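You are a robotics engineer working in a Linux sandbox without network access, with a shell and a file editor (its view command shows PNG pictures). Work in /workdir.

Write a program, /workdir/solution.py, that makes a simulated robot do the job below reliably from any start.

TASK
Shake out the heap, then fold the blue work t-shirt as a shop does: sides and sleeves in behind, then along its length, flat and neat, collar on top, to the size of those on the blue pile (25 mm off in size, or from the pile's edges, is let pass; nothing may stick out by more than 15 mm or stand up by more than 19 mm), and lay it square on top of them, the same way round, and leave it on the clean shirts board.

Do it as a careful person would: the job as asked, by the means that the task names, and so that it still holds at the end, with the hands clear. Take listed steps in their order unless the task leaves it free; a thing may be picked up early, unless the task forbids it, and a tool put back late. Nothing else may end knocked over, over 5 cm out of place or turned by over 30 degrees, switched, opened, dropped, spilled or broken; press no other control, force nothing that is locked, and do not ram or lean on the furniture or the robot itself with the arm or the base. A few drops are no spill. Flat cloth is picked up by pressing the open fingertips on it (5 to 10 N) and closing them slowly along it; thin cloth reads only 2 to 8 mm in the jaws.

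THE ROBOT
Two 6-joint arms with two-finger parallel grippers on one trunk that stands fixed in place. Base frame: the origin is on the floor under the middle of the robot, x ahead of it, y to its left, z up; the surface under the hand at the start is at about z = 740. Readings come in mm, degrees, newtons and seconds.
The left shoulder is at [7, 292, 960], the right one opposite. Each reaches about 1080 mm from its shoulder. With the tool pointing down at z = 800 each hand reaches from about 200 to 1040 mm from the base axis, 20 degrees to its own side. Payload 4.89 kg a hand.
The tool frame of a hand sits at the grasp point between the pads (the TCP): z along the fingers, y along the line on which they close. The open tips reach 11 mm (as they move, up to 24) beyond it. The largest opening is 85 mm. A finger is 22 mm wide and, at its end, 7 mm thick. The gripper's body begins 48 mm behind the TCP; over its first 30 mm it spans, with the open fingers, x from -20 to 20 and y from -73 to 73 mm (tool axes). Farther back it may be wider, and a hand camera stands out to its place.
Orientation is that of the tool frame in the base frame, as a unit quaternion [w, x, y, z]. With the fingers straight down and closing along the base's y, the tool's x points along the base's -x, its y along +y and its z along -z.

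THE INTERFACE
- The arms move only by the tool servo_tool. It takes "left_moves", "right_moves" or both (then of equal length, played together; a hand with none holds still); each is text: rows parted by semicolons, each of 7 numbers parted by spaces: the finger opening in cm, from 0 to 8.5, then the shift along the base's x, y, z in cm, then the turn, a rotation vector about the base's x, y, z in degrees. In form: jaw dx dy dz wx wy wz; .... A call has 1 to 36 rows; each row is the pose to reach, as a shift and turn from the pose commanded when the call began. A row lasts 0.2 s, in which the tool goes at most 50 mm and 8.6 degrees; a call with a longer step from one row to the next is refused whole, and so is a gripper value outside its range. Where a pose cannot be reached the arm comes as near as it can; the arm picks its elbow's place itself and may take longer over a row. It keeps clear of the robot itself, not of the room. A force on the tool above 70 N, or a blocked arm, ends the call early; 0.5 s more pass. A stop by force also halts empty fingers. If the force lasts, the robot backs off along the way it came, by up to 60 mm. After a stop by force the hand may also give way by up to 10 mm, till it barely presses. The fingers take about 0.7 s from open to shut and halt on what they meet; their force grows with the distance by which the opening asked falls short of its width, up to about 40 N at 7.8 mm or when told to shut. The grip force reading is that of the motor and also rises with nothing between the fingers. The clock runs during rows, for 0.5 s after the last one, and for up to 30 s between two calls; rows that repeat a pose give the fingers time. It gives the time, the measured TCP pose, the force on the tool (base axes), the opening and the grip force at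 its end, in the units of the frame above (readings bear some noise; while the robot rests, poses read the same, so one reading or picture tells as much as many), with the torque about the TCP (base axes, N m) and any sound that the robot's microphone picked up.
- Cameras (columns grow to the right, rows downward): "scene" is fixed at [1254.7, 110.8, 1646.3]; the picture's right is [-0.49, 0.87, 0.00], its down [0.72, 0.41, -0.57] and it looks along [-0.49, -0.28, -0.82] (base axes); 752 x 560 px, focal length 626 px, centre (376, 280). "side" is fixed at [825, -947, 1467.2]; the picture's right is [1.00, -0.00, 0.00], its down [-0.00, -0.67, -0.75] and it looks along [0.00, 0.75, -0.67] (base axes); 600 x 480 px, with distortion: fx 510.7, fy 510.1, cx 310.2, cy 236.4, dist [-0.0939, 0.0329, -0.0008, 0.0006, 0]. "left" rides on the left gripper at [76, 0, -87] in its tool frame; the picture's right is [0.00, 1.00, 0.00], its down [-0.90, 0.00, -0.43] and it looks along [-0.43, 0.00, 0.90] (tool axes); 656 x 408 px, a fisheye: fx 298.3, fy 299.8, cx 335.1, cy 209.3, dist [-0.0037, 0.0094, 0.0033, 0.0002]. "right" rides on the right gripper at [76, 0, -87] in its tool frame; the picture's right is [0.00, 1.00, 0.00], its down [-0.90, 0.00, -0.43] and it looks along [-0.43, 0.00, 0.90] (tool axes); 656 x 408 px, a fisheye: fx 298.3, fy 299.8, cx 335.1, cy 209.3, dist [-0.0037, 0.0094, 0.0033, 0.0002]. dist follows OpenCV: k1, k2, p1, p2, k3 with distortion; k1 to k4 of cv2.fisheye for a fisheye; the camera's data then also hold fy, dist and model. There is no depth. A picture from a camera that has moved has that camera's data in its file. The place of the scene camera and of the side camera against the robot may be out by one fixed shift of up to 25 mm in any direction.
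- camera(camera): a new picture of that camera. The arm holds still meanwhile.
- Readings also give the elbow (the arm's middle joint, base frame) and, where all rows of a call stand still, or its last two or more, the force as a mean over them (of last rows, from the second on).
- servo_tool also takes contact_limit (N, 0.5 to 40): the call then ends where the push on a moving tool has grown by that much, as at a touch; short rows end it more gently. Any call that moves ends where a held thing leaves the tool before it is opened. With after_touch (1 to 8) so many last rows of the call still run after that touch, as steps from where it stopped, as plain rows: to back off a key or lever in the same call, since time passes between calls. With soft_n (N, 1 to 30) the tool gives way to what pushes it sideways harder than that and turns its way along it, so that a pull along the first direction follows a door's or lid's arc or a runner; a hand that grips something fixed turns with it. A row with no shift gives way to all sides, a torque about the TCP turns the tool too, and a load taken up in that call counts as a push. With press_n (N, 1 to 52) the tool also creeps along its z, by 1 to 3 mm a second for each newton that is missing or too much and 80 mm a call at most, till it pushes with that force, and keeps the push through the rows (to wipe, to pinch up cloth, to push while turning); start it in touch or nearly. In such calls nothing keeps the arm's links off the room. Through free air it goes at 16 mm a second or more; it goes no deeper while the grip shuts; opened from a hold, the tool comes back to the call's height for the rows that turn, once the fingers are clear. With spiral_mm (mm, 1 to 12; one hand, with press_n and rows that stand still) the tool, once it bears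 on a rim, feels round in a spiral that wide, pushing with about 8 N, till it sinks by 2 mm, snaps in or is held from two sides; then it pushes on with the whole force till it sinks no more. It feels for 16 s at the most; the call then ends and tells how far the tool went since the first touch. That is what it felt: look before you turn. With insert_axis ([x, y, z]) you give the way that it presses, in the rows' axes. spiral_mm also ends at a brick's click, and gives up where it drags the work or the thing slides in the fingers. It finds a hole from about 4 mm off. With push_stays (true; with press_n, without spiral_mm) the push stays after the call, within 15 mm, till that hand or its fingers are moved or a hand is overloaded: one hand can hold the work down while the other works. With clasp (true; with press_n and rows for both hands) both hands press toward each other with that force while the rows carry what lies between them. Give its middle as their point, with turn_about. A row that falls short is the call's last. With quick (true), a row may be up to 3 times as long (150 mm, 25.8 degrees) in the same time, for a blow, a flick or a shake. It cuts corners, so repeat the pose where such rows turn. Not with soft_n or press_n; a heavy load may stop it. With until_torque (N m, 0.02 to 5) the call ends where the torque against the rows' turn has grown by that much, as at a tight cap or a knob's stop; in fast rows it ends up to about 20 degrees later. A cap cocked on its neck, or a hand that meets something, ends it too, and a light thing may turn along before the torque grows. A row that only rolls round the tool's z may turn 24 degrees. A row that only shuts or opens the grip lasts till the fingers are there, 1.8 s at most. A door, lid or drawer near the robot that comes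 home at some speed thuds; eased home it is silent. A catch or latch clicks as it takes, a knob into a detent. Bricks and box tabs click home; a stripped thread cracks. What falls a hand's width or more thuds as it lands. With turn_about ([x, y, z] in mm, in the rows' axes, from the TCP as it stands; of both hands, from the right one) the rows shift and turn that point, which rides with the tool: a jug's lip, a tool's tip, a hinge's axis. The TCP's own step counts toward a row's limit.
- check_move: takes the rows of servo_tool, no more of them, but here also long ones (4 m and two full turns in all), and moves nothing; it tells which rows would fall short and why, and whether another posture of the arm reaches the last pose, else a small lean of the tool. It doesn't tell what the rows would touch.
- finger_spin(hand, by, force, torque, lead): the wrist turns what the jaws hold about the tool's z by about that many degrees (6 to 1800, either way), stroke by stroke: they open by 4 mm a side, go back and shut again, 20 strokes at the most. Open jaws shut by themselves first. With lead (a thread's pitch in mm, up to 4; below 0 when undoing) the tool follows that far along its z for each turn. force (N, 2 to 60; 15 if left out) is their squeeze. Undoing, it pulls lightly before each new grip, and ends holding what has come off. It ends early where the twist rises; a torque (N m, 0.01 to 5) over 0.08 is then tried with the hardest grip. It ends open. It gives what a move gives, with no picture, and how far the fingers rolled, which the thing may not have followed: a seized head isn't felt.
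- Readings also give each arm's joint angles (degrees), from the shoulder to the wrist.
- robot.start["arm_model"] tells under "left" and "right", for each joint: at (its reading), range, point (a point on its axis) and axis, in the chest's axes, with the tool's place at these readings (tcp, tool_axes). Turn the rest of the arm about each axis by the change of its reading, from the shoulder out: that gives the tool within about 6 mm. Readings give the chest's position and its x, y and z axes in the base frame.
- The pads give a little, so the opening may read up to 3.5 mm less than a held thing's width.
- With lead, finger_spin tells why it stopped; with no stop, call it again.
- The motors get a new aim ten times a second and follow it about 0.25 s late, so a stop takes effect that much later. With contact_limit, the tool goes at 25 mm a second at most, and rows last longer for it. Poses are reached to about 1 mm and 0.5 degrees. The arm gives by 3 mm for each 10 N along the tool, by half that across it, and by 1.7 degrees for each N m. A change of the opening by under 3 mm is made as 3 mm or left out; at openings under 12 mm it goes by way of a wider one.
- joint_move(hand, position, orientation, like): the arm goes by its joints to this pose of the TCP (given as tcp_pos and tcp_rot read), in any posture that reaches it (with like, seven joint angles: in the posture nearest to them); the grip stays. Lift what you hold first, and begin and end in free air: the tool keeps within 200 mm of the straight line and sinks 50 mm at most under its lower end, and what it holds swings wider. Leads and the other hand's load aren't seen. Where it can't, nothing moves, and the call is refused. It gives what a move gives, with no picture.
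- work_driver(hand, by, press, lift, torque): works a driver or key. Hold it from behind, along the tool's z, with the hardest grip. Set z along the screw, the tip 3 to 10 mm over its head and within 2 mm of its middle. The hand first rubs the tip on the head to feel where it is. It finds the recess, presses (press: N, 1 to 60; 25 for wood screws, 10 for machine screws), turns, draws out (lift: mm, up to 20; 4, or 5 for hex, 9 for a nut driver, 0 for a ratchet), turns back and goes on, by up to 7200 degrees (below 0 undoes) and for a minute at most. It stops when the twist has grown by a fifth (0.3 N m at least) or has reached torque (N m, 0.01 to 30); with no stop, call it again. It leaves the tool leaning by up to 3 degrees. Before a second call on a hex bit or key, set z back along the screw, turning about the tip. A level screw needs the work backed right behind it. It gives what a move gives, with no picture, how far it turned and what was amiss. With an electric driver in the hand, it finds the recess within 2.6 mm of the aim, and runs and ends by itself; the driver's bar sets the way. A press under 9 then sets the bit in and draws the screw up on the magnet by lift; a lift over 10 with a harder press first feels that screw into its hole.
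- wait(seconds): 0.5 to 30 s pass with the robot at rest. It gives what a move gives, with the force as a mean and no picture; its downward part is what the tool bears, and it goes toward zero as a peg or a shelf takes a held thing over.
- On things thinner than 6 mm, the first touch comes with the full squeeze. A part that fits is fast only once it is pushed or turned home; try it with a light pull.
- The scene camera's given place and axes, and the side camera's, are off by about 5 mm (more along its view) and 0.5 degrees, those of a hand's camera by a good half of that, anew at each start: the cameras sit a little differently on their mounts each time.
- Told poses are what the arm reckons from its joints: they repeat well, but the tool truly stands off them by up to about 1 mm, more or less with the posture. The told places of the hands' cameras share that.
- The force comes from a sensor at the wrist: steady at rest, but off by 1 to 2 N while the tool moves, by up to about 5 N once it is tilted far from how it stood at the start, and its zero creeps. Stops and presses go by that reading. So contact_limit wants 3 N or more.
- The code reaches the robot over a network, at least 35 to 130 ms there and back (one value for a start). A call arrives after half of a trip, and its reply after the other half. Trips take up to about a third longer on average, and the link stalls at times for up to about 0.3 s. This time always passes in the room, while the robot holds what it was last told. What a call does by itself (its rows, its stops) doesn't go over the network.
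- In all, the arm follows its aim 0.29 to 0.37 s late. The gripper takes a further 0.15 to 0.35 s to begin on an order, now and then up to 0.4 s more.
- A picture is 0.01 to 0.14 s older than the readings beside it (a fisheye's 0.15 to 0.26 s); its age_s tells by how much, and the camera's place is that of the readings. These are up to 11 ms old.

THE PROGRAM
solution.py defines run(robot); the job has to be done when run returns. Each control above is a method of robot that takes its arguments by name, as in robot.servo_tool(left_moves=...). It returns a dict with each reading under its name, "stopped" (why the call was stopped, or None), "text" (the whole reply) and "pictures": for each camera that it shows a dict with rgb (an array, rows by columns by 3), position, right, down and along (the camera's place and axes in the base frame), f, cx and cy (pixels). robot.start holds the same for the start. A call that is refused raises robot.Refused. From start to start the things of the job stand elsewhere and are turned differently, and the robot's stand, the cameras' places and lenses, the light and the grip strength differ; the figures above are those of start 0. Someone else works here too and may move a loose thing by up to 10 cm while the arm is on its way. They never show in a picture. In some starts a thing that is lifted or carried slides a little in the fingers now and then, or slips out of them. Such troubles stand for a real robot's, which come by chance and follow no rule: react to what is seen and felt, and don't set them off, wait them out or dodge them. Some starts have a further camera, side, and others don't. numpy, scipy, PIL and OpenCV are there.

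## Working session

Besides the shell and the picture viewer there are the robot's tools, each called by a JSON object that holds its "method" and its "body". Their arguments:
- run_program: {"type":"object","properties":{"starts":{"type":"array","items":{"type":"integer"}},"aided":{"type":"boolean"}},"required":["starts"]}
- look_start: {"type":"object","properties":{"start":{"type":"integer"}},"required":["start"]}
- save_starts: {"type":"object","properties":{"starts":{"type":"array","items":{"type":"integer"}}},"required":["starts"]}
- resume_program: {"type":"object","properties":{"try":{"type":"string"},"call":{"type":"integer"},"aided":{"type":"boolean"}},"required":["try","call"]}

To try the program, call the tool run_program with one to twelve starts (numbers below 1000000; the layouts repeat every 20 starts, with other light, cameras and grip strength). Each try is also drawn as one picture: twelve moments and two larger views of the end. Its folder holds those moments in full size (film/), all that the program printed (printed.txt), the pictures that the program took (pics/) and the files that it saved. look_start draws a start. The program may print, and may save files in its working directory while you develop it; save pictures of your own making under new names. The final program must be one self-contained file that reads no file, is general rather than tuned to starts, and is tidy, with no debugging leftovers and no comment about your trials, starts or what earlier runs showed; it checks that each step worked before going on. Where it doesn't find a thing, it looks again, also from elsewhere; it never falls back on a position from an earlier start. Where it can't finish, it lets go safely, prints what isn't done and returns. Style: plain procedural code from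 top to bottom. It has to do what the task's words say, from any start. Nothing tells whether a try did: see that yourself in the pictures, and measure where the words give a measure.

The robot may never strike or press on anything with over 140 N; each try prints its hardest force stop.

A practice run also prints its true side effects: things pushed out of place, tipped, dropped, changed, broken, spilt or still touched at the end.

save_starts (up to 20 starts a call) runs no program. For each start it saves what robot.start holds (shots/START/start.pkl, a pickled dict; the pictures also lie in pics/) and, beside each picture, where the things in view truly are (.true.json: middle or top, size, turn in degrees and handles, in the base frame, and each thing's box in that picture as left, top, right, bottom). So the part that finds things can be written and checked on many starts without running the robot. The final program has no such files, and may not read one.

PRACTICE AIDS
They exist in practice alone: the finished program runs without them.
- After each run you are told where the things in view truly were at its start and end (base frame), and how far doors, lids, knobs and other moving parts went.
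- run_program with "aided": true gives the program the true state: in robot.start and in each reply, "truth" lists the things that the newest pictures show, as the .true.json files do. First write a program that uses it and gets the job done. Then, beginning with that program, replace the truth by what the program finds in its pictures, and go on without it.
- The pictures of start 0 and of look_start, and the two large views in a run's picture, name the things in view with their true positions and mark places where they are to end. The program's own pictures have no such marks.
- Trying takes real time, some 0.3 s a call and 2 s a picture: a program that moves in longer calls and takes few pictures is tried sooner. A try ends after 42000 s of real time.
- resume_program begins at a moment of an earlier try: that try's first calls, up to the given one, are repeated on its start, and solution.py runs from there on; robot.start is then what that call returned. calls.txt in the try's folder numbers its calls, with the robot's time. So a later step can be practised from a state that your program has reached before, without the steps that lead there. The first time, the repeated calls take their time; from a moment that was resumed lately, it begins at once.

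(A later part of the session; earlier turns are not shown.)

```bash
cd /workdir; cat sim/part.py sim/whole.py; cat dev/mock.py; cat dev/story.py
```

```text
"""part.py layout cfg VAR: from a flat shirt, with vision"""
import sys; sys.path.insert(0,'/workdir/sim'); from fin import *; from cfg import CFG; import glob
k=int(sys.argv[1]); tag=os.environ.get('TAG','p'); d=f'/tmp/w/{tag}_start{k}'; os.system(f'rm -rf {d}'); os.makedirs(d); os.chdir(d); t0=time.time()
W=World(k,**CFG[sys.argv[2]]); W.c.x[:,:2]+=(0,-20)
G={}; exec(open('/workdir/dev/prog.py').read()+open('/workdir/dev/dbg.py').read(),G); S=G['S']
var=eval(sys.argv[3]) if len(sys.argv)>3 else {}; G['variant']=lambda k:{'limit':300,'study':0,**var}; W.ims=[]
G['peek']=lambda *c:W.ims.append(np.hstack([W.draw(v)[:,:,::-1] for v in (view((725,150,2400),(725,150,740),f=760,w=560,h=240,up=(1,0,0)),view((-900,150,1100),(725,150,880),f=760,w=560,h=240))])) if 'scene' in c else 0
lay=G['lay_from_side']
def skip(*a): G['lay_from_side']=lay
def cheat(): W.c.flat((850,S.hem_y+670),-90,face=var.get('face',1)); W.still=0; W.wait(.5)
G['lay_from_side']=skip; G['shake_out']=cheat; ms=G['measure_strip']; fo=G['fold_onto_pile']
def ms2():
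    print('strip top',W.c.x[:,2].max().round(),np.round(W.truth()[0]['own_corners']).astype(int).tolist()); np.save(f'/tmp/w/{tag}_strip.npy',W.c.x); G['peek']('scene'); return ms()
def fo2(s):
    W.catch=var.get('catch',9); fo(s); W.wait(.6); a=np.radians(W.board[2]); score(W,G['SimpleNamespace'](pile=G['SimpleNamespace'](middle=np.array(W.board[:2])-8*np.array([np.cos(a),np.sin(a)]),yaw=W.board[2])),f'{tag} {var} {time.time()-t0:.0f}s'); cv2.imwrite(f'/tmp/w/{tag}_end.png',W.ims.pop())
nb=G['nudge_board']
def nb2(d):
    a=np.radians(W.board[2]); W.board[0]+=d*np.cos(a); W.board[1]+=d*np.sin(a); nb(d)
G['nudge_board']=nb2; G['measure_strip']=ms2; G['fold_onto_pile']=fo2
G['run'](W); print('t',round(W.t),'board',np.round(W.board)); save(W,tag,2,900)
"""whole.py layout heap [layers] [VAR dict]: run the development build in my stand-in"""
import sys,os,time; sys.path[:0]=['/workdir/sim','/workdir/dev']
from world import World; from mont import mont; import numpy as np, glob
k,hp=int(sys.argv[1]),int(sys.argv[2]); NL=int(sys.argv[3]) if len(sys.argv)>3 else 1; d=f'/tmp/w/{hp}_start{k}'; os.system(f'rm -rf {d}'); os.makedirs(d); os.chdir(d)
W=World(k,layers=NL); W.c.x[:]=np.load(f'/workdir/sim/heap{NL}_{hp}.npy')
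G={}; exec(open('/workdir/dev/prog.py').read()+open('/workdir/dev/dbg.py').read(),G)
var=eval(sys.argv[4]) if len(sys.argv)>4 else {}; G['variant']=lambda k:{'limit':300,**var}
def peek(*c):
    import cv2; G['D'].k+=1; cv2.imwrite(f"map{G['D'].k:02d}_{G['D'].n:03d}.png",np.hstack([i[:308,108:412] for i in W.shots(kinds='fs')]))
G['peek']=peek; G['run'](W)
P=W.c.x[:,:3].astype(float); a=np.radians(W.board[2]); l=(P[:,:2]-W.board[:2])@np.array([[np.cos(a),-np.sin(a)],[np.sin(a),np.cos(a)]])+(8,0)
print('t',round(W.t),'board',np.round(W.board),'along',l[:,0].min().round(),l[:,0].max().round(),'across',l[:,1].min().round(),l[:,1].max().round(),'top',P[:,2].max().round())
mont(sorted(glob.glob('map*.png'))[5:],f'/workdir/v/m{hp}.png',5,400)
"""kinematic stand-in: checks rows for step size, reach, table and arm-arm clearance"""
import numpy as np, pickle, copy
from scipy.spatial.transform import Rotation as Rot
SIDE={'left':1,'right':-1}
def skeleton(h,P,R,w):
    B=np.array([60,SIDE[h]*420,960.]); z=R[:,2]; W=P-242*z-B; r=max(np.hypot(*W[:2]),135)
    az=np.arctan2(W[1],W[0])+SIDE[h]*np.arcsin(134/r); e=np.array([np.cos(az),np.sin(az),0]); n=np.array([-e[1],e[0],0])
    a=np.cross(z,n); bend=np.degrees(np.arcsin(min(1,np.linalg.norm(a)))); a/=np.linalg.norm(a); w2=W-100*a
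    u,v=w2@e,w2[2]; d=np.hypot(u,v); roll=np.degrees(np.arctan2(R[:,0]@np.cross(a,z),-R[:,0]@a))
    dd=min(d,816.9); al=np.arctan2(v,u)+np.arccos(np.clip((425**2+dd*dd-392**2)/(2*425*dd),-1,1))
    el=425*(np.cos(al)*e+np.sin(al)*np.array([0,0,1.])); o=-SIDE[h]*n
    caps=[(B+138*o,B+el+138*o,60),(B+el+7*o,B+w2-127*o,48),(B+w2-170*o,B+w2,45),(B+w2-45*a,B+W,45),(B+W-45*z,P-100*z,45),(P-87*z,P-87*z+80*R[:,0],22),
          (P-65*z-R[:,1]*45,P-65*z+R[:,1]*45,22)]+[(P-40*z+s*R[:,1]*(w/2+8),P+5*z+s*R[:,1]*(w/2+4),6) for s in(1,-1)]
    return d,roll,bend,90-np.degrees(al),caps
def pts(caps):
    t=np.linspace(0,1,9)[:,None]
    return np.vstack([a+(b-a)*t for a,b,r in caps]),np.repeat([r for a,b,r in caps],9)
class Refused(Exception): pass
class Mock:
    Refused=Refused
    def __init__(s,k):
        s.start=pickle.load(open(f'/workdir/shots/{k}/start.pkl','rb')); s.t=0; s.n=0; s.k=k
        s.p={h:np.array(s.start[h+'_tcp_pos']) for h in SIDE}; s.R={h:np.diag([-1.,1,-1]) for h in SIDE}; s.w={h:85. for h in SIDE}; s.roll={}
        s.start['truth']=s.truth()
    def truth(s): return []
    def step(s,dt,kw): pass
    def width(s,h): return max(s.w[h],3.)
    def reply(s,stopped=None,pics=None):
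        r={'t':round(s.t,2),'stopped':stopped,'text':stopped or 't: 0','pictures':pics or {},'truth':s.truth()}
        for h in SIDE:
            x,y,z,w=Rot.from_matrix(s.R[h]).as_quat()
            r.update({h+'_tcp_pos':list(s.p[h]),h+'_tcp_rot':[w,x,y,z],h+'_wrist_force':[0,0,0],h+'_width':round(s.width(h),1),h+'_finger_force':5.,h+'_ft_torque':[0,0,0]})
        return r
    def servo_tool(s,**kw):
        s.n+=1; rows={h:np.array([r.split() for r in kw[h+'_moves'].split(';')],float) for h in SIDE if h+'_moves' in kw}
        n=len(next(iter(rows.values()))); assert 1<=n<=36 and all(len(r)==n for r in rows.values()); q=3 if kw.get('quick') else 1
        assert not(kw.get('quick') and kw.get('press_n'))
        p0=copy.deepcopy(s.p); R0=copy.deepcopy(s.R); warn={}; stop=None
        for i in range(n):
            s.prev=(copy.deepcopy(s.p),copy.deepcopy(s.R),dict(s.w))
            for h,r in rows.items():
                p=p0[h]+10*r[i,1:4]; R=Rot.from_rotvec(r[i,4:],degrees=True).as_matrix()@R0[h]; assert 0<=r[i,0]<=8.5
                assert np.linalg.norm(p-s.p[h])<=50*q+.01,('step',s.n,i,h); assert np.degrees(Rot.from_matrix(R@s.R[h].T).magnitude())<=8.6*q,('turn',s.n,i,h)
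                s.p[h],s.R[h],s.w[h]=p,R,10*r[i,0]
            P={}
            for h in SIDE:
                d,roll,bend,sh,caps=skeleton(h,s.p[h],s.R[h],s.w[h]); P[h]=pts(caps); c,r=P[h]
                def W(k,v,big):
                    if (h,k) not in warn or (v>warn[h,k][0])==big: warn[h,k]=(round(float(v)),i)
                if d>812: W('reach',d,True)
                if d<230: W('close',d,False)
                if abs(roll)>172 or abs(roll-s.roll.get(h,roll))>90: W('roll',abs(roll),True)
                s.roll[h]=roll
                if bend<15: W('singular',bend,False)
                gap=np.hypot(np.maximum(585-c[:,0],0),np.maximum(c[:,2]-740,0))-r
                if gap[:-18].min()<8: W('table%d'%(gap[:-18].argmin()//9),gap[:-18].min(),False)
                g=(np.hypot(np.maximum(c[:,0]-170,0),np.maximum(abs(c[:,2]-770)-30,0))-r)[9:]
                if g.min()<20: W('beam',g.min(),False)
            D=np.linalg.norm(P['left'][0][:,None]-P['right'][0][None],axis=2)-P['left'][1][:,None]-P['right'][1][None]
            if D.min()<30: W('arms%d-%d'%tuple(v//9 for v in np.unravel_index(D.argmin(),D.shape)),D.min(),False)
            s.t+=.2; stop=s.step(.2,kw)
            if stop: break
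        s.prev=(copy.deepcopy(s.p),copy.deepcopy(s.R),dict(s.w)); s.t+=.5; s.step(.5,{})
        if warn: print('WARN call',s.n,'of',n,'rows',warn,{h:np.round(s.p[h]).tolist() for h in rows})
        return s.reply(stop)
    def camera(s,camera):
        s.n+=1; return s.reply(pics={camera:s.start['pictures'][camera]})
    def wait(s,seconds):
        s.n+=1; s.t+=seconds; s.step(seconds,{}); return s.reply()
"""story.py log: the mid-air grasps and lays, with the corners' places relative to the gripped end"""
import sys,re,json,numpy as np
for f in sys.argv[1:]:
    print('==',f); T=None; last=''
    for l in open(f):
        if ' T [[' in l: T=np.array(json.loads(l.split('T ')[1].split(' ')[0])); 
        m=re.search(r'end \[\s*(\S+)\s+(\S+)\s+(\S+)\s*\]',l)
        if m:
            e=np.array([float(v) for v in m.groups()]); print('   end',e.astype(int),' '.join(f"{n}{(p-e).astype(int).tolist()}".replace(' ','') for n,p in zip(('h1','h2','s1','s2','neck'),T)))
        elif 'take_lowest>work_jaws' in l or 'grab_heap>work_jaws' in l: print('     ',re.findall(r't=\S+',l)[0],'grab' if 'grab' in l else '',re.findall(r' w[\d.]+ g\d+',l))
        elif 'length ' in l and 'strip' not in l or 'SETBACK' in l: print(l.rstrip())
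        elif 'collar [' in l: print(l.rstrip(),' '.join(f"{n}{p.tolist()}".replace(' ','') for n,p in zip(('h1','h2','s1','s2','neck'),T)))
        elif 'lay_from_side>shake' in l or 'lay_diagonal>shake' in l: print('     ',re.findall(r't=\S+ \S+',l)[0],re.findall(r'F\S+ w\S+',l))
```

```bash
cd /workdir; cat sim/cloth.py sim/world.py sim/fin.py sim/cfg.py sim/x.py
```

```text
"""my own rough cloth model (mm, s, kg, mN) for designing motions"""
import numpy as np, cv2
from scipy.spatial import Delaunay
from jit import jit, aligned
def v4(a):
    a=np.asarray(a,float); o=aligned((len(a),4)); o[:,:a.shape[1]]=a; return o
def i32(a): return np.ascontiguousarray(a,np.int32)
@jit
def advance(x:'V',v:'V',n:'i',E:'I',L:'V',ne:'i',Bi:'I',Bk:'V',nb:'i',acc:'V',Ci:'I',Cw:'V',Cn:'V',nc:'i',Gi:'I',Gw:'V',Gp:'V',Gv:'V',Gf:'V',ng:'i',box:'V',nbox:'i',dt:'f',ks:'f',kd:'f',h:'f',mu:'f',ns:'i',nrm:'V',air:'f',comp:'f'):
    for i in range(n):
        q=dot(v[i],nrm[i])
        acc[i]=(0,0,-9810)-v[i]*0.35-nrm[i]*(q*(abs(q)+300.)*air)
    for j in range(nb):
        k=j*4
        a=Bi[k]; b=Bi[k+1]; c=Bi[k+2]; d=Bi[k+3]; w=Bk[j]
        u=(x[b]-x[a]+(v[b]-v[a])*0.004)*Y(w)+(x[c]-x[a]+(v[c]-v[a])*0.004)*Z(w)+(x[d]-x[a]+(v[d]-v[a])*0.004)*W(w)
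        acc[a]-=u*X(w); acc[b]-=u*Y(w); acc[c]-=u*Z(w); acc[d]-=u*W(w)
    for it in range(ns):
        for i in range(n): v[i]+=acc[i]*dt
        for j in range(ne):
            a=E[j*2]; b=E[j*2+1]
            u=x[b]-x[a]; l=sqrt(sq(u)); u=u/l
            l-=L[j]; u=u*(max(l,l*comp)*ks+dot(v[b]-v[a],u)*kd)
            v[a]+=u; v[b]-=u
        for j in range(nc):
            k=j*4
            a=Ci[k]; b=Ci[k+1]; c=Ci[k+2]; d=Ci[k+3]; w=Cw[j]; m=Cn[j]
            g=dot((x[b]-x[a])*Y(w)+(x[c]-x[a])*Z(w)+(x[d]-x[a])*W(w),m)-h
            if g>1.2: continue
            u=v[a]*X(w)+v[b]*Y(w)+v[c]*Z(w)+v[d]*W(w); q=dot(u,m)
            if g<0.: g=g*0.06
            p=-g/dt-q
            if p>0.:
                u=u-m*q; l=sqrt(sq(u))+0.0001
                u=(m*p-u*min(1.,mu*p/l))/(sq(w)+W(w)*W(w))
                v[a]+=u*X(w); v[b]+=u*Y(w); v[c]+=u*Z(w); v[d]+=u*W(w)
        for j in range(ng):
            k=j*3
            a=Gi[k]; b=Gi[k+1]; c=Gi[k+2]; w=Gw[j]; Gp[j]+=Gv[j]*dt
            u=(Gp[j]-x[a]*X(w)-x[b]*Y(w)-x[c]*Z(w))*(0.15/dt)+(Gv[j]-v[a]*X(w)-v[b]*Y(w)-v[c]*Z(w))*0.3
            u=u*min(1.,dt*W(w)/(sqrt(sq(u))+0.001)); Gf[j]+=u; v[a]+=u*X(w); v[b]+=u*Y(w); v[c]+=u*Z(w)
        for j in range(nbox):
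            o=box[j*5]; ex=box[j*5+1]; ey=box[j*5+2]; sz=box[j*5+3]; bm=box[j*5+4]; top=Z(o)+Z(sz)+3.
            for i in range(n):
                if Z(x[i])>top: continue
                u=x[i]-o; r=dot(u,ex)*(1,0,0)+dot(u,ey)*(0,1,0)+Z(u)*(0,0,1); e=max(abs(r)-sz+W(sz),0.); l=sqrt(sq(e))+0.0001; g=l-W(sz)-1.
                if g>1.5: continue
                e=e*r/(abs(r)+0.0001)/l; m=ex*X(e)+ey*Y(e)+(0,0,1)*Z(e)
                if g<0.: g=g*0.06
                q=dot(v[i],m); p=-g/dt-q
                if p>0.:
                    u=v[i]-m*q; l=sqrt(sq(u))+0.0001
                    v[i]+=m*p-u*min(1.,bm*p/l)
        for i in range(n): x[i]+=v[i]*dt
    return 0
@jit
def edges(x:'V',E:'I',mid:'V',key:'F',ne:'i',far:'f',span:'f',Ci:'I',Cw:'V',Cn:'V',nc:'i',cap:'i'):
    for i in range(ne):
        o=mid[i]; lim=key[i]+W(o)+span+far; r=W(o)+far; a=E[i*2]; b=E[i*2+1]; p=x[b]-x[a]; pp=sq(p)
        for j in range(i+1,ne):
            if key[j]>lim: break
            q=mid[j]; t=r+W(q)
            if sq(q-o)>t*t: continue
            c=E[j*2]; d=E[j*2+1]
            if a==c or a==d or b==c or b==d: continue
            q=x[d]-x[c]; u=x[a]-x[c]; pq=dot(p,q); qq=sq(q); den=pp*qq-pq*pq
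            if den<0.004*pp*qq: continue
            s=(pq*dot(q,u)-qq*dot(p,u))/den
            if s<-0.08 or s>1.08: continue
            t=(pp*dot(q,u)-pq*dot(p,u))/den
            if t<-0.08 or t>1.08: continue
            u=u+p*s-q*t; l=sqrt(sq(u))
            if l<far and l>0.02 and nc<cap:
                k=nc*4; Ci[k]=a; Ci[k+1]=b; Ci[k+2]=c; Ci[k+3]=d; Cn[nc]=u/l
                Cw[nc]=(1.-s)*(1,0,0)+s*(0,1,0)+(t-1.)*(0,0,1)-t*Cw[cap]; nc+=1
    return nc
@jit
def faces(x:'V',T:'I',mid:'V',lo:'I',hi:'I',order:'I',xs:'V',nt:'i',far:'f',Ci:'I',Cw:'V',Cn:'V',nc:'i',cap:'i'):
    for i in range(nt):
        o=mid[i]; r=W(o)+far; r=r*r; b=T[i*3]; c=T[i*3+1]; d=T[i*3+2]; p=x[c]-x[b]; q=x[d]-x[b]; m=cross(p,q); mm=sq(m)+0.001; l=sqrt(mm)
        for j in range(lo[i],hi[i]):
            if sq(xs[j]-o)>r: continue
            a=order[j]
            if a==b or a==c or a==d: continue
            u=x[a]-x[b]; g=dot(u,m)/l
            if abs(g)>far: continue
            s=dot(cross(u,q),m)/mm; t=dot(cross(p,u),m)/mm
            if s>-0.08 and t>-0.08 and s+t<1.08 and abs(g)>0.02 and nc<cap:
                k=nc*4; Ci[k]=a; Ci[k+1]=b; Ci[k+2]=c; Ci[k+3]=d; Cn[nc]=m*(g/abs(g)/l)
                Cw[nc]=(1,0,0)+(s+t-1.)*(0,1,0)-s*(0,0,1)-t*Cw[cap]; nc+=1
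    return nc
@jit
def prep(x:'V',E:'I',ne:'i',T:'I',nt:'i',em:'V',tm:'V',nrm:'V',n:'i',w:'V'):
    for i in range(ne):
        p=x[E[i*2]]; q=x[E[i*2+1]]; em[i]=(p+q)*0.5+w[0]*(0.55*sqrt(sq(p-q)))
    for i in range(n): nrm[i]=0.
    for i in range(nt):
        a=T[i*3]; b=T[i*3+1]; c=T[i*3+2]; o=(x[a]+x[b]+x[c])/3.; tm[i]=o+w[0]*sqrt(max(max(sq(x[a]-o),sq(x[b]-o)),sq(x[c]-o)))
        p=cross(x[b]-x[a],x[c]-x[a]); nrm[a]+=p; nrm[b]+=p; nrm[c]+=p
    for i in range(n): nrm[i]=nrm[i]/sqrt(sq(nrm[i])+0.01)
    return 0
@jit
def raster(P:'V',A:'V',T:'I',nt:'i',zb:'F',out:'V',idb:'I',w:'i',h:'i'):
    for i in range(nt):
        a=P[T[i*3]]; b=P[T[i*3+1]]; c=P[T[i*3+2]]
        if min(min(Z(a),Z(b)),Z(c))<1.: continue
        lo=max(min(min(a,b),c),0.); hi=max(max(a,b),c)+1.; p=b-a; q=c-a; den=X(p)*Y(q)-Y(p)*X(q)
        if abs(den)<0.0001: continue
        for j in range(int(Y(lo)),int(min(Y(hi),h*1.))):
            for k in range(int(X(lo)),int(min(X(hi),w*1.))):
                u=k*1.-X(a); v=j*1.-Y(a); s=(u*Y(q)-v*X(q))/den; t=(X(p)*v-Y(p)*u)/den
                if s>=0. and t>=0. and s+t<=1.:
                    z=Z(a)+s*Z(p)+t*Z(q); m=j*w+k
                    if z<zb[m]:
                        zb[m]=z; out[m]=A[T[i*3]]*(1.-s-t)+A[T[i*3+1]]*s+A[T[i*3+2]]*t; idb[m]=i*2
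                        if den>0.: idb[m]+=1
    return 0
HALF=[((0,13),0),((45,8),0),((75,-4),1),((92,9),1),((208,62),1),((372,177),0),((288,300),1),((237.5,278),1),((237.5,688),0),((0,688),0)]
class Cloth:
    def __init__(s,layers=1,cell=22,ks=170.,bend=2.5,mu=.6,mut=.6,mass=.17,air=.0012,comp=.12,h=3.6):
        pts=[];seam=[]
        for i,((a,sa),(b,_)) in enumerate(zip(HALF,HALF[1:])):
            n=max(1,round(np.hypot(*np.subtract(a,b))/cell))
            for k in range(n): pts.append(np.add(a,np.subtract(b,a)*k/n)); seam.append(sa or (k==0 and i>0 and HALF[i-1][1]))
        pts=np.array(pts); rim=np.vstack([pts,[[0,688]],pts[:0:-1]*[-1,1]]); seam=seam+[0]+seam[:0:-1]; poly=rim.astype(np.float32)
        g=[(u+(j%2)*cell/2,v) for j,v in enumerate(np.arange(688,0,-cell*.866)) for u in np.arange(-20,20)*cell]
        uv=np.vstack([rim]+[p for p in g if cv2.pointPolygonTest(poly,p,True)>cell*.55]); T=Delaunay(uv).simplices
        for _ in range(8):
            acc=np.zeros_like(uv); c=np.zeros(len(uv))
            for k in range(3): np.add.at(acc,T[:,k],uv[T].mean(1)); np.add.at(c,T[:,k],1)
            uv[len(rim):]=(acc/c[:,None])[len(rim):]; T=Delaunay(uv).simplices
            T=T[[cv2.pointPolygonTest(poly,tuple(p),True)>1 for p in uv[T].mean(1)]]
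        s.layer=np.zeros(len(T),int); s.side=np.zeros(len(uv)); sets=[T]
        if layers==2:
            sm=np.zeros(len(uv),bool); sm[:len(rim)]=seam; mp=np.arange(len(uv)); mp[~sm]=len(uv)+np.arange((~sm).sum())
            s.side=np.r_[np.where(sm,0,1),-np.ones((~sm).sum())]; uv=np.vstack([uv,uv[~sm]]); sets.append(mp[T]); s.layer=np.repeat([0,1],len(T)); T=np.vstack(sets)
        s.layers=layers; s.uv=uv; s.T=i32(T); s.n=len(uv); s.m=mass/s.n; E=set(); Bi=[];Bk=[]
        def cot(a,b): return (a@b)/abs(a[0]*b[1]-a[1]*b[0])
        for tr in sets:
            d={}
            for t in tr:
                for k in range(3): d.setdefault(tuple(sorted((t[k],t[k-1]))),[]).append(t[k-2])
            E|=set(d)
            for (a,b),o in d.items():
                if len(o)==2:
                    c,e=o; e0,e1,e2,e3,e4=uv[b]-uv[a],uv[c]-uv[a],uv[e]-uv[a],uv[c]-uv[b],uv[e]-uv[b]
                    c1,c2,c3,c4=cot(e0,e1),cot(e0,e2),cot(-e0,e3),cot(-e0,e4); A=(abs(e0[0]*e1[1]-e0[1]*e1[0])+abs(e0[0]*e2[1]-e0[1]*e2[0]))/2
                    Bi.append((a,b,c,e)); Bk.append(np.array([c3+c4,c1+c2,-c1-c3,-c2-c4])*np.sqrt(bend*2/layers/A/s.m))
        s.E=i32(sorted(E)); s.L=v4(np.repeat(np.linalg.norm(uv[s.E[:,0]]-uv[s.E[:,1]],axis=1)[:,None],4,1)); s.Bi=i32(Bi); s.Bk=v4(Bk)
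        s.k=ks*2/layers; s.dt=min(4e-4,.6*np.sqrt(s.m/s.k)); s.ns=int(np.ceil(.003/s.dt)); s.dt=.003/s.ns; s.h=h/layers; s.comp=comp; s.mu=mu; s.air=air
        s.x=aligned((s.n,4)); s.v=aligned((s.n,4)); s.acc=aligned((s.n,4)); s.nrm=aligned((s.n,4)); s.cap=60000
        s.Ci=np.zeros(s.cap*4,np.int32); s.Cw=aligned((s.cap+1,4)); s.Cw[-1,3]=1; s.Cn=aligned((s.cap,4)); s.em=aligned((len(s.E),4)); s.tm=aligned((len(T),4)); s.es=aligned((len(s.E),4)); s.xs=aligned((s.n,4))
        s.mut=mut; s.boxes=[((985,0,690),0,(400,760,50),mut),((900,0,-50),0,(3000,3000,50),mut)]
    def flat(s,origin,down,z=745,face=1):
        d=np.array([np.cos(np.radians(down)),np.sin(np.radians(down))]); l=np.array([d[1],-d[0]])*face
        s.x[:,:2]=origin+s.uv[:,:1]*l+s.uv[:,1:]*d; s.x[:,2]=z+s.side*face*1.2; s.v[:]=0
    def step(s,Gi,Gw,Gp,Gv):
        prep(s.x,s.E,len(s.E),s.T,len(s.T),s.em,s.tm,s.nrm,s.n,s.Cw[-1:]); ax=np.argmax(np.ptp(s.x[::9],axis=0)); far=s.h+2+min(5,.003*abs(s.v).max())
        o=np.argsort(s.em[:,ax]); s.es[:]=s.em[o]
        nc=edges(s.x,s.E[o],s.es,s.es[:,ax].copy(),len(o),far,s.em[:,3].max(),s.Ci,s.Cw,s.Cn,0,s.cap)
        o=i32(np.argsort(s.x[:,ax])); s.xs[:]=s.x[o]; k=s.xs[:,ax].copy(); r=s.tm[:,3]+far
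        nc=faces(s.x,s.T,s.tm,i32(np.searchsorted(k,s.tm[:,ax]-r)),i32(np.searchsorted(k,s.tm[:,ax]+r)),o,s.xs,len(s.T),far,s.Ci,s.Cw,s.Cn,nc,s.cap)
        if getattr(s,'_b',None)!=s.boxes:
            s._b=list(s.boxes); rows=[]
            for c,yaw,sz,mu in s.boxes[::-1]:
                a=np.radians(yaw); rows+=[(*c,0),(np.cos(a),np.sin(a),0,0),(-np.sin(a),np.cos(a),0,0),(*sz,14),(mu,)*4]
            s.box=v4(rows)
        Gf=aligned((len(Gi)+1,4)); s.nc=nc
        advance(s.x,s.v,s.n,s.E,s.L,len(s.E),s.Bi,s.Bk,len(s.Bi),s.acc,s.Ci,s.Cw,s.Cn,nc,Gi,Gw,Gp,Gv,Gf,len(Gi),s.box,len(s.boxes),s.dt,s.k*s.dt/s.m,.06,s.h,s.mu,s.ns,s.nrm,s.air,s.comp)
        return -Gf[:-1,:3]*s.m/.003/1000
    def ray(s,o,d,lo,hi):
        P=s.x[:,:3].astype(float)[s.T]; p,q,u=P[:,1]-P[:,0],P[:,2]-P[:,0],o-P[:,0]; h=np.cross(d,q); det=(p*h).sum(1)+1e-9
        a=(u*h).sum(1)/det; g=np.cross(u,p); b=g@d/det; t=(q*g).sum(1)/det; k=np.where((a>=0)&(b>=0)&(a+b<=1)&(t>lo)&(t<hi))[0]
        return [(t[i],i,(1-a[i]-b[i],a[i],b[i])) for i in k[np.argsort(t[k])]]
    def at(s,u,v): return s.x[np.argmin(((s.uv-(u,v))**2).sum(1)),:3].astype(float)
"""stand-in robot with my cloth model and a plain renderer"""
import sys; sys.path[:0]=['/workdir/sim','/workdir/dev']
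from cloth import *; from mock import *; from geo import project
import json
TEX=np.zeros((700,800),np.uint8); cv2.putText(TEX,'CHAIR REPAIRS',(310,305),0,.8,255,3); cv2.polylines(TEX,[np.array([[425,150],[420,215],[375,215],[400,215],[400,255],[370,268],[400,255],[430,268]])],0,255,9)
RIB=np.zeros((700,800),np.uint8); cv2.ellipse(RIB,(400,0),(78,72),0,0,180,255,3); cv2.ellipse(RIB,(400,0),(98,92),0,0,180,255,2)
SEAM=np.zeros((700,800),np.uint8)
for g in(1,-1): cv2.line(SEAM,(400+g*208,65),(400+g*237,272),255,2)
def rays(p):
    h,w=p['rgb'].shape[:2]; u,v=np.meshgrid((np.arange(w)-p['cx'])/p['f'],(np.arange(h)-p['cy'])/p.get('fy',p['f']))
    if p.get('model')=='fisheye':
        r=np.hypot(u,v)+1e-9; t=r.copy(); k=p['dist']
        for _ in range(4): q=t*t; t=r/(1+q*(k[0]+q*(k[1]+q*(k[2]+q*k[3]))))
        u,v,z=u/r*np.sin(t),v/r*np.sin(t),np.cos(t)
    else: z=np.ones_like(u)
    d=u[...,None]*p['right']+v[...,None]*p['down']+z[...,None]*p['along']; return d/np.linalg.norm(d,axis=2,keepdims=True)
def view(eye,at,w=480,h=400,f=520,up=(0,0,1)):
    a=np.subtract(at,eye)*1.; a/=np.linalg.norm(a); r=np.cross(a,up); r/=np.linalg.norm(r)
    return dict(rgb=np.zeros((h,w,3)),position=np.array(eye,float),along=a,right=r,down=np.cross(a,r),f=f,cx=w/2,cy=h/2)
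PILE=np.array([(-186,-143),(153,-143),(186,-78),(173,0),(186,78),(153,143),(-186,143)],np.float32)
class World(Mock):
    def __init__(s,k,**kw):
        s.c=Cloth(**kw); s.c.flat((900,0),90); s.grip={h:[] for h in SIDE}; s.F={h:np.zeros(3) for h in SIDE}; s.film=[]; s.every=0; s.still=0; s.all_layers=True
        th=[t for f in('scene','side') for t in(json.load(open(f'/workdir/shots/{k}/pics/000_{f}.true.json'))['things'] if f in pickle.load(open(f'/workdir/shots/{k}/start.pkl','rb'))['pictures'] else [])]
        b=[t for t in th if 'board' in t['name']][0]; s.board=[*b['top'][:2],(b['yaw']+180)%180-90]
        super().__init__(k); s.q={h:s.p[h].copy() for h in SIDE}; s.Q=copy.deepcopy(s.R); s.ww=dict(s.w); s.hist=[]; s.tf=0
    def truth(s):
        c=s.c; P=c.x[:,:3]
        return [dict(name='blue work t-shirt',centre=P.mean(0).tolist(),top_z=int(P[:,2].max()),lies_open=0,neck=c.at(0,13).tolist(),own_corners=[c.at(*p).tolist() for p in[(237,688),(-237,688),(-347,160),(347,160)]])]
    def width(s,h): return max(s.ww[h],3.) if s.grip[h] else s.ww[h]
    def reply(s,*a,**k):
        r=super().reply(*a,**k)
        for h in SIDE: r[h+'_wrist_force']=list(s.F[h]); r[h+'_finger_force']=38. if s.w[h]<1 else 0.
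        return r
    def take(s,h,press=True):
        P,R,w=s.q[h],s.Q[h],s.ww[h]; out=[]; tip=P+R[:,2]*(24.2-57+np.sqrt(57**2-(w/2-5)**2)); floor=740
        a=np.radians(s.board[2]); d=tip[:2]-s.board[:2]
        if abs(d@(np.cos(a),np.sin(a)))<186 and abs(d@(-np.sin(a),np.cos(a)))<143: floor=788
        if press and tip[2]<floor+22:
            for e in(8,-8):
                for f in(0,.8,-.8):
                    o=tip+R[:,1]*f*w/2+R[:,0]*e; o[2]=floor+45; hits=s.c.ray(o,np.array([0,0,-1.]),0,46)[:getattr(s,'catch',9)]
                    for j,(t,i,b) in enumerate(hits):
                        up=s.c.h*(len(hits)-j-.5); out.append([i,b,None,np.array([e,np.sign(f)*(up+3),20-(w*.36+up if f==0 else 0)]),5000 if f==0 else 60])
        else:
            for e in(8,-8):
                for z in(18,0):
                    hits=s.c.ray(P+R[:,0]*e+R[:,2]*z,R[:,1],-w/2,w/2)
                    for j,(t,i,b) in enumerate(hits): out.append([i,b,None,np.array([e,(j-(len(hits)-1)/2)*s.c.h,z]),5000])
        for g in out: g[2]=R.T@(np.array(g[1])@s.c.x[s.c.T[g[0]],:3]-P)
        if getattr(s,'tell',0): print('take',h,press,sorted({tuple(np.round(np.array(g[1])@s.c.uv[s.c.T[g[0]]],-1).astype(int).tolist()) for g in out}))
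        s.grip[h]=out; s.w0=getattr(s,'w0',{}); s.w0[h]=w
    def step(s,dt,kw):
        c=s.c; n=round(dt/.003); x,y,a=s.board; c.boxes=c.boxes[:2]+[((x,y,729),a,(198,153,20),.5),((x-8*np.cos(np.radians(a)),y-8*np.sin(np.radians(a)),748),a,(190,147,40),c.mu)]
        p0,R0,_=s.prev; rv={h:Rot.from_matrix(s.R[h]@R0[h].T).as_rotvec() for h in SIDE}; F={h:0 for h in SIDE}
        for i0 in range(0,n,5):
            m=min(5,n-i0); u=(i0+m)/n; Gi=[];Gw=[];A=[];B=[];own=[]
            def spots(h):
                f=min(1,s.ww[h]/s.w0[h]); f=np.array([f,f,1-np.sqrt(1-f*f)]); return np.array([s.q[h]+s.Q[h]@(g[2]*f+g[3]*(1-f)) for g in s.grip[h]])
            for h in SIDE:
                if s.w[h]<s.ww[h]-1 and not s.grip[h] and (s.w[h]<12 or kw.get('press_n')) and s.ww[h]>12: s.take(h,bool(kw.get('press_n')))
                if s.w[h]>12 and s.w[h]>s.ww[h] and s.grip[h] and s.ww[h]>8: s.grip[h]=[]; s.still=0
                if s.grip[h]: A+=list(spots(h))
                k=1-np.exp(-m*.003/.09); s.q[h]=s.q[h]+k*(p0[h]+u*(s.p[h]-p0[h])-s.q[h]); aim=cv2.Rodrigues(rv[h]*u)[0]@R0[h]
                s.Q[h]=cv2.Rodrigues(cv2.Rodrigues(aim@s.Q[h].T)[0]*k)[0]@s.Q[h]; s.ww[h]+=np.clip(s.w[h]-s.ww[h],-(60 if s.grip[h] else 120)*m*.003,120*m*.003)
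                if s.grip[h]: B+=list(spots(h)); Gi+=[c.T[g[0]] for g in s.grip[h]]; Gw+=[(*g[1],g[4]/c.m) for g in s.grip[h]]; own+=[h]*len(s.grip[h])
            Gv=(np.array(B)-A)/(m*.003) if A else np.zeros((0,3))
            if abs(Gv).max(initial=0)>1 or np.percentile(abs(c.v),99)>12: s.still=0
            s.still+=m*.003
            if s.still<.4:
                a=(i32(Gi).reshape(-1,3),v4(np.reshape(Gw,(-1,4))),v4(np.reshape(A,(-1,3))),v4(Gv))
                for _ in range(m): f=c.step(*a)
                for h in SIDE: s.F[h]=s.F[h]*.8+.2*f[[o==h for o in own]].sum(0) if own else np.zeros(3)
        if s.every and s.t-s.tf>=s.every-.01: s.tf=s.t; s.film.append((s.t,c.x.copy(),copy.deepcopy(s.q),copy.deepcopy(s.Q),list(s.board)))
    def draw(s,p,frame=None,tint=True):
        c=s.c; _,x,q,Q,board=frame or (0,c.x,s.q,s.Q,s.board); d=rays(p); o=p['position']; H,Wd=d.shape[:2]; im=np.zeros((H,Wd,3),np.float32); im[:]=(190,200,205); zb=np.full((H,Wd),1e5,np.float32)
        def plane(ax,v,col,inside=lambda P:True):
            t=(v-o[ax])/(d[...,ax]+1e-12); m=(t>0)&(t<zb)&inside(o+t[...,None]*d); im[m]=col; zb[m]=t[m]
        plane(2,0,(32,38,62)); plane(0,1400,(195,210,220)); plane(2,740,(150,155,150),lambda P:(abs(P[...,0]-985)<400)&(abs(P[...,1])<760))
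        a=np.radians(board[2]); M=np.array([[np.cos(a),-np.sin(a)],[np.sin(a),np.cos(a)]])
        plane(2,749,(215,170,110),lambda P:(abs((P[...,:2]-board[:2])@M)<(195,150)).all(-1))
        def pile(P):
            l=(P[...,:2]-board[:2])@M+(8,0); v=abs(l[...,1]); return (l[...,0]>-186)&(v<143)&(l[...,0]<np.interp(v,[0,78,143],[173,186,153]))
        for z in(755,766,777): plane(2,z,(25,45,80),pile)
        plane(2,788,(84,116,150),pile)
        uv,ok=project(p,x[:,:3]); P=v4(np.c_[uv,np.where(ok,np.linalg.norm(x[:,:3]-o,axis=1),0)]); N=np.zeros((c.n,3)); tn=np.cross(x[c.T[:,1],:3]-x[c.T[:,0],:3],x[c.T[:,2],:3]-x[c.T[:,0],:3])
        for k in range(3): np.add.at(N,c.T[:,k],tn)
        N/=np.linalg.norm(N,axis=1,keepdims=True)+1e-9; out=aligned((H*Wd,4)); idb=np.full(H*Wd,-1,np.int32); z0=zb.copy()
        raster(P,v4(np.c_[c.uv,abs(N@(.3,.35,.887))]),c.T,len(c.T),zb,out,idb,Wd,H); m=idb>=0; A=out[m]; front=idb[m]%2==0
        col=np.where(front[:,None]|(not tint),(84,116,150),(60,135,130)); ij=(np.clip(A[:,1],0,699).astype(int),np.clip(400-A[:,0],0,799).astype(int))
        outer=front&(c.layer[idb[m]//2]==0); col[outer&(TEX[ij]>0)]=235; col[(outer&(RIB[ij]>0))|(SEAM[ij]>0)]=(45,75,115); im.reshape(-1,3)[m]=col*(.55+.5*A[:,2:3])*(1 if tint or p['along'][2]<-.3 else .6)
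        if tint: u=out[:,:2].reshape(H,Wd,2); im[((cv2.dilate(u,np.ones((2,2)))-cv2.erode(u,np.ones((2,2)))).max(2)>22)&m.reshape(H,Wd)]*=.5
        im=np.clip(im,0,255).astype(np.uint8)
        for h in SIDE:
            for g in(1,-1):
                w=(s.ww[h] if frame is None else 4)/2+4; e,ok=project(p,[q[h]+Q[h]@(0,g*w,20),q[h]+Q[h]@(0,g*(w+8),-48)])
                if ok.all(): cv2.line(im,*[tuple(v) for v in e.astype(int).tolist()],(25,25,25),int(np.clip(12*p['f']/np.linalg.norm(q[h]-o),2,40)))
        return im
    def servo_tool(s,**kw):
        if not kw.get('turn_about'): return super().servo_tool(**kw)
        r=np.array([r.split() for r in kw['left_moves'].split(';')],float); piv=s.p['right']+kw['turn_about']; T={h:s.p[h]+24*s.R[h][:,2] for h in SIDE}; l=T['left']-T['right']; l[2]=0; half=161 if np.linalg.norm(l)<400 else 206; l/=np.linalg.norm(l)
        p0={h:s.p[h]-l*((T[h]-[*s.board[:2],0])@l-SIDE[h]*half) for h in SIDE}; print('clasp gaps',[round(float((s.p[h]-p0[h])@l*SIDE[h]),1) for h in SIDE]); out={}
        for h in SIDE: out[h+'_moves']='; '.join(' '.join(map(str,(0,*(piv+10*q[1:4]+Rot.from_rotvec(q[4:],degrees=True).apply(p0[h]-piv)-s.p[h])/10,*q[4:]))) for q in r)
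        on=np.median(s.c.x[:,2])>775; st=s.step; s.step=lambda *a:None; Mock.servo_tool(s,**out); del s.step; s.q=copy.deepcopy(s.p); s.Q=copy.deepcopy(s.R)
        M=Rot.from_rotvec(r[-1,4:],degrees=True); s.board=[*(piv+10*r[-1,1:4]+M.apply([*s.board[:2],piv[2]]-piv))[:2],s.board[2]+r[-1,6]]
        if on: s.c.x[:,:3]=piv+10*r[-1,1:4]+M.apply(s.c.x[:,:3]-piv)
        return s.reply()
    def camera(s,camera):
        s.n+=1; p=dict(s.start['pictures'][camera])
        if camera in SIDE:
            R=s.Q[camera]; p.update(position=s.q[camera]+R@(76,0,-87),right=R[:,1],down=R@(-.903,0,-.43),along=R@(-.43,0,.903))
        p['rgb']=cv2.GaussianBlur(s.draw(p,tint=False),(0,0),.8); return {k:v for k,v in s.reply(pics={camera:p}).items() if k in('pictures','text','stopped','truth')}
    def shots(s,frame=None,kinds='tf'):
        V={'t':view((850,200,2400),(850,200,740),f=760,w=520,h=340,up=(1,0,0)),'f':view((-1200,200,1500),(650,200,1100),f=760,w=520,h=340),'s':view((750,2300,1250),(750,200,1000),f=1000,w=520,h=340),'p':view((760,-245,2000),(760,-245,788),f=900,w=520,h=340,up=(0,1,0))}
        return [s.draw(V[k],frame)[:,:,::-1].copy() for k in kinds]
def f_(p): return p['f']
"""harness: h=setup(...); run program parts directly on my cloth model"""
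import sys,os,time; sys.path[:0]=['/workdir/sim','/workdir/dev']
from world import *; from mont import mont
def setup(tag,layers=1,bend=.8,pile=(745,-240,4),extra='',var={},k=0,**kw):
    d=f'/tmp/w/{tag}_start{k}'; os.system(f'rm -rf {d}'); os.makedirs(d); os.chdir(d)
    W=World(k,layers=layers,bend=bend,**kw); G={}; exec(open('/workdir/dev/prog.py').read()+open('/workdir/dev/dbg.py').read()+(open('/workdir/'+extra).read() if extra else ''),G)
    G['variant']=lambda k:var; S=G['S']; S.robot,S.last=W,W.start; S.jaw={h:85. for h in SIDE}; G['begin'](W)
    S.edge,S.size,S.rim,S.top,S.collar_y=587.,(372.,286.),39.,48.,-55.; S.clear=-90.; setpile(W,G,pile)
    W.ims=[]; G['peek']=lambda *c:W.ims.append(np.hstack([i[:308,108:412] for i in W.shots(kinds='fs')]))
    G['move'](75,left=[G['over_table'](500)],right=[G['over_table'](100)])
    return W,G,S
def setpile(W,G,pile):
    a=np.radians(pile[2]); W.board=[pile[0]+8*np.cos(a),pile[1]+8*np.sin(a),pile[2]]; G['S'].pile=G['SimpleNamespace'](middle=np.array(pile[:2],float),yaw=pile[2],length=372,width=286)
def heights(W,middle,yaw,floor,half=(260,200)):
    c=W.c; a=np.radians(yaw); l=(c.x[:,:2]-middle)@np.array([[np.cos(a),-np.sin(a)],[np.sin(a),np.cos(a)]]); w,h=half[1],half[0]
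    P=v4(np.c_[(half[1]-l[:,1])/2,(half[0]-l[:,0])/2,2000-c.x[:,2]]); zb=np.full((h,w),1e5,np.float32); out=aligned((h*w,4)); idb=np.full(h*w,-1,np.int32)
    raster(P,v4(c.uv),c.T,len(c.T),zb,out,idb,w,h); H=np.where(zb<1e4,2000-zb-floor,np.nan); m=~np.isnan(H)
    im=cv2.applyColorMap(np.uint8(np.clip(np.nan_to_num(H)/40,0,1)*255),cv2.COLORMAP_JET); im[~m]=255
    return l,H,cv2.resize(im,None,fx=2,fy=2,interpolation=cv2.INTER_NEAREST)
def score(W,S,name=''):
    l,H,im=heights(W,S.pile.middle,S.pile.yaw,788); cv2.rectangle(im,(200-143,260-186),(200+143,260+186),(0,0,0),1)
    rows=[H[(260-a)//2] for a in(140,70,0,-70,-140)]; ed=[(200-2*np.where(~np.isnan(r))[0][[0,-1]]).tolist() if (~np.isnan(r)).any() else None for r in rows]
    print(name,'along',l[:,0].min().round(),l[:,0].max().round(),'across',l[:,1].min().round(),l[:,1].max().round(),ed,'top',round(np.nanmax(H)),'median',round(np.nanmedian(H)),'mean z',W.c.x[:,2].mean().round(1),flush=True)
    a=np.radians(S.pile.yaw); top=W.draw(view((*S.pile.middle,1788),(*S.pile.middle,788),f=1000,w=400,h=520,up=(np.cos(a),np.sin(a),0)))[:,:,::-1]
    W.ims.append(np.hstack([top,im])); return l,H
def strip(W,name=''):
    c=W.c; mid=np.array([c.at(0,13)[0],c.at(0,13)[1]+330]); l,H,im=heights(W,mid,-90,740,(400,200))
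    ed=[(200-2*np.where(~np.isnan(r))[0][[-1,0]]).tolist() for r in[H[(400-343+a)//2] for a in(60,170,280,372,500,660)] if (~np.isnan(r)).any()]
    print(name,'strip',mid.round(),ed,'top',round(np.nanmax(H)),'median',round(np.nanmedian(H)),'mean z',W.c.x[:,2].mean().round(1),'T',np.round(W.truth()[0]['own_corners']).astype(int).tolist(),flush=True)
    under=W.draw(view((*mid,-260),(*mid,740),f=1000,w=800,h=400,up=(-1,0,0)))if 0 else 0
    W.ims.append(np.ascontiguousarray(np.rot90(im,-1)))
def save(W,name,cols=4,w=480): mont(W.ims,f'/workdir/v/{name}.png',cols,w)
CFG={'a':dict(bend=.4,comp=.02,h=3.),'b':dict(bend=.4,comp=.005,h=3.),'c':dict(bend=.3,comp=.03,h=3.,cell=16),'d':dict(bend=.15,comp=.01,h=3.,ks=80.),'e':dict(layers=2,bend=.2,comp=.01,h=3.)}
import sys,time,os; sys.path[:0]=['/workdir/sim','/workdir/dev']; os.chdir('/tmp')
from world import *; from mont import mont
def put(W,h,p,R,w):
    W.p[h]=np.array(p,float); W.q[h]=W.p[h].copy(); W.R[h]=R; W.Q[h]=R.copy(); W.w[h]=W.ww[h]=w; W.roll.pop(h,0)
KEYS='p q R Q w ww grip w0 board t'.split()
def save(W,f): pickle.dump((W.c.x.copy(),{k:getattr(W,k,{}) for k in KEYS}),open(f'/tmp/{f}.pkl','wb'))
def load(W,f):
    x,d=pickle.load(open(f'/tmp/{f}.pkl','rb')); W.c.x[:]=x; W.c.v[:]=0; W.still=0; W.roll={}
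    for k in d: setattr(W,k,d[k])
def label(ims,t):
    cv2.putText(ims[0],str(t),(5,40),0,.6,(0,0,255),1); return ims
def corners(): return np.array(truth()['own_corners'],float)
def sync(): S.last=W.reply(); S.jaw={h:W.w[h]/10 for h in HANDS}
def measure(W):
    P=W.c.x[:,:3].astype(float); (c,(a,b),ang)=cv2.minAreaRect(P[:,:2].astype(np.float32)); z=P[:,2]
    return f'rect {a:.0f}x{b:.0f} @{c[0]:.0f},{c[1]:.0f} ang {ang:.0f} x {P[:,0].min():.0f}..{P[:,0].max():.0f} y {P[:,1].min():.0f}..{P[:,1].max():.0f} z {z.min():.0f}..{z.max():.0f}'
def under(W):
    x=W.c.x.copy(); z0=x[:,2].min(); c=(x[:,:2].max(0)+x[:,:2].min(0))/2; x[:,2]=1400-(x[:,2]-z0); x[:,0]=2*c[0]-x[:,0]
    return W.draw(view((*c,2700),(*c,1400),f=900,w=520,h=340,up=(1,0,0)),(0,x,{h:np.zeros(3) for h in SIDE},W.Q,W.board))[:,:,::-1].copy()
def over(W):
    x=W.c.x; c=(x[:,:2].max(0)+x[:,:2].min(0))/2
    return W.draw(view((*c,2040),(*c,740),f=900,w=520,h=340,up=(1,0,0)))[:,:,::-1].copy()
```

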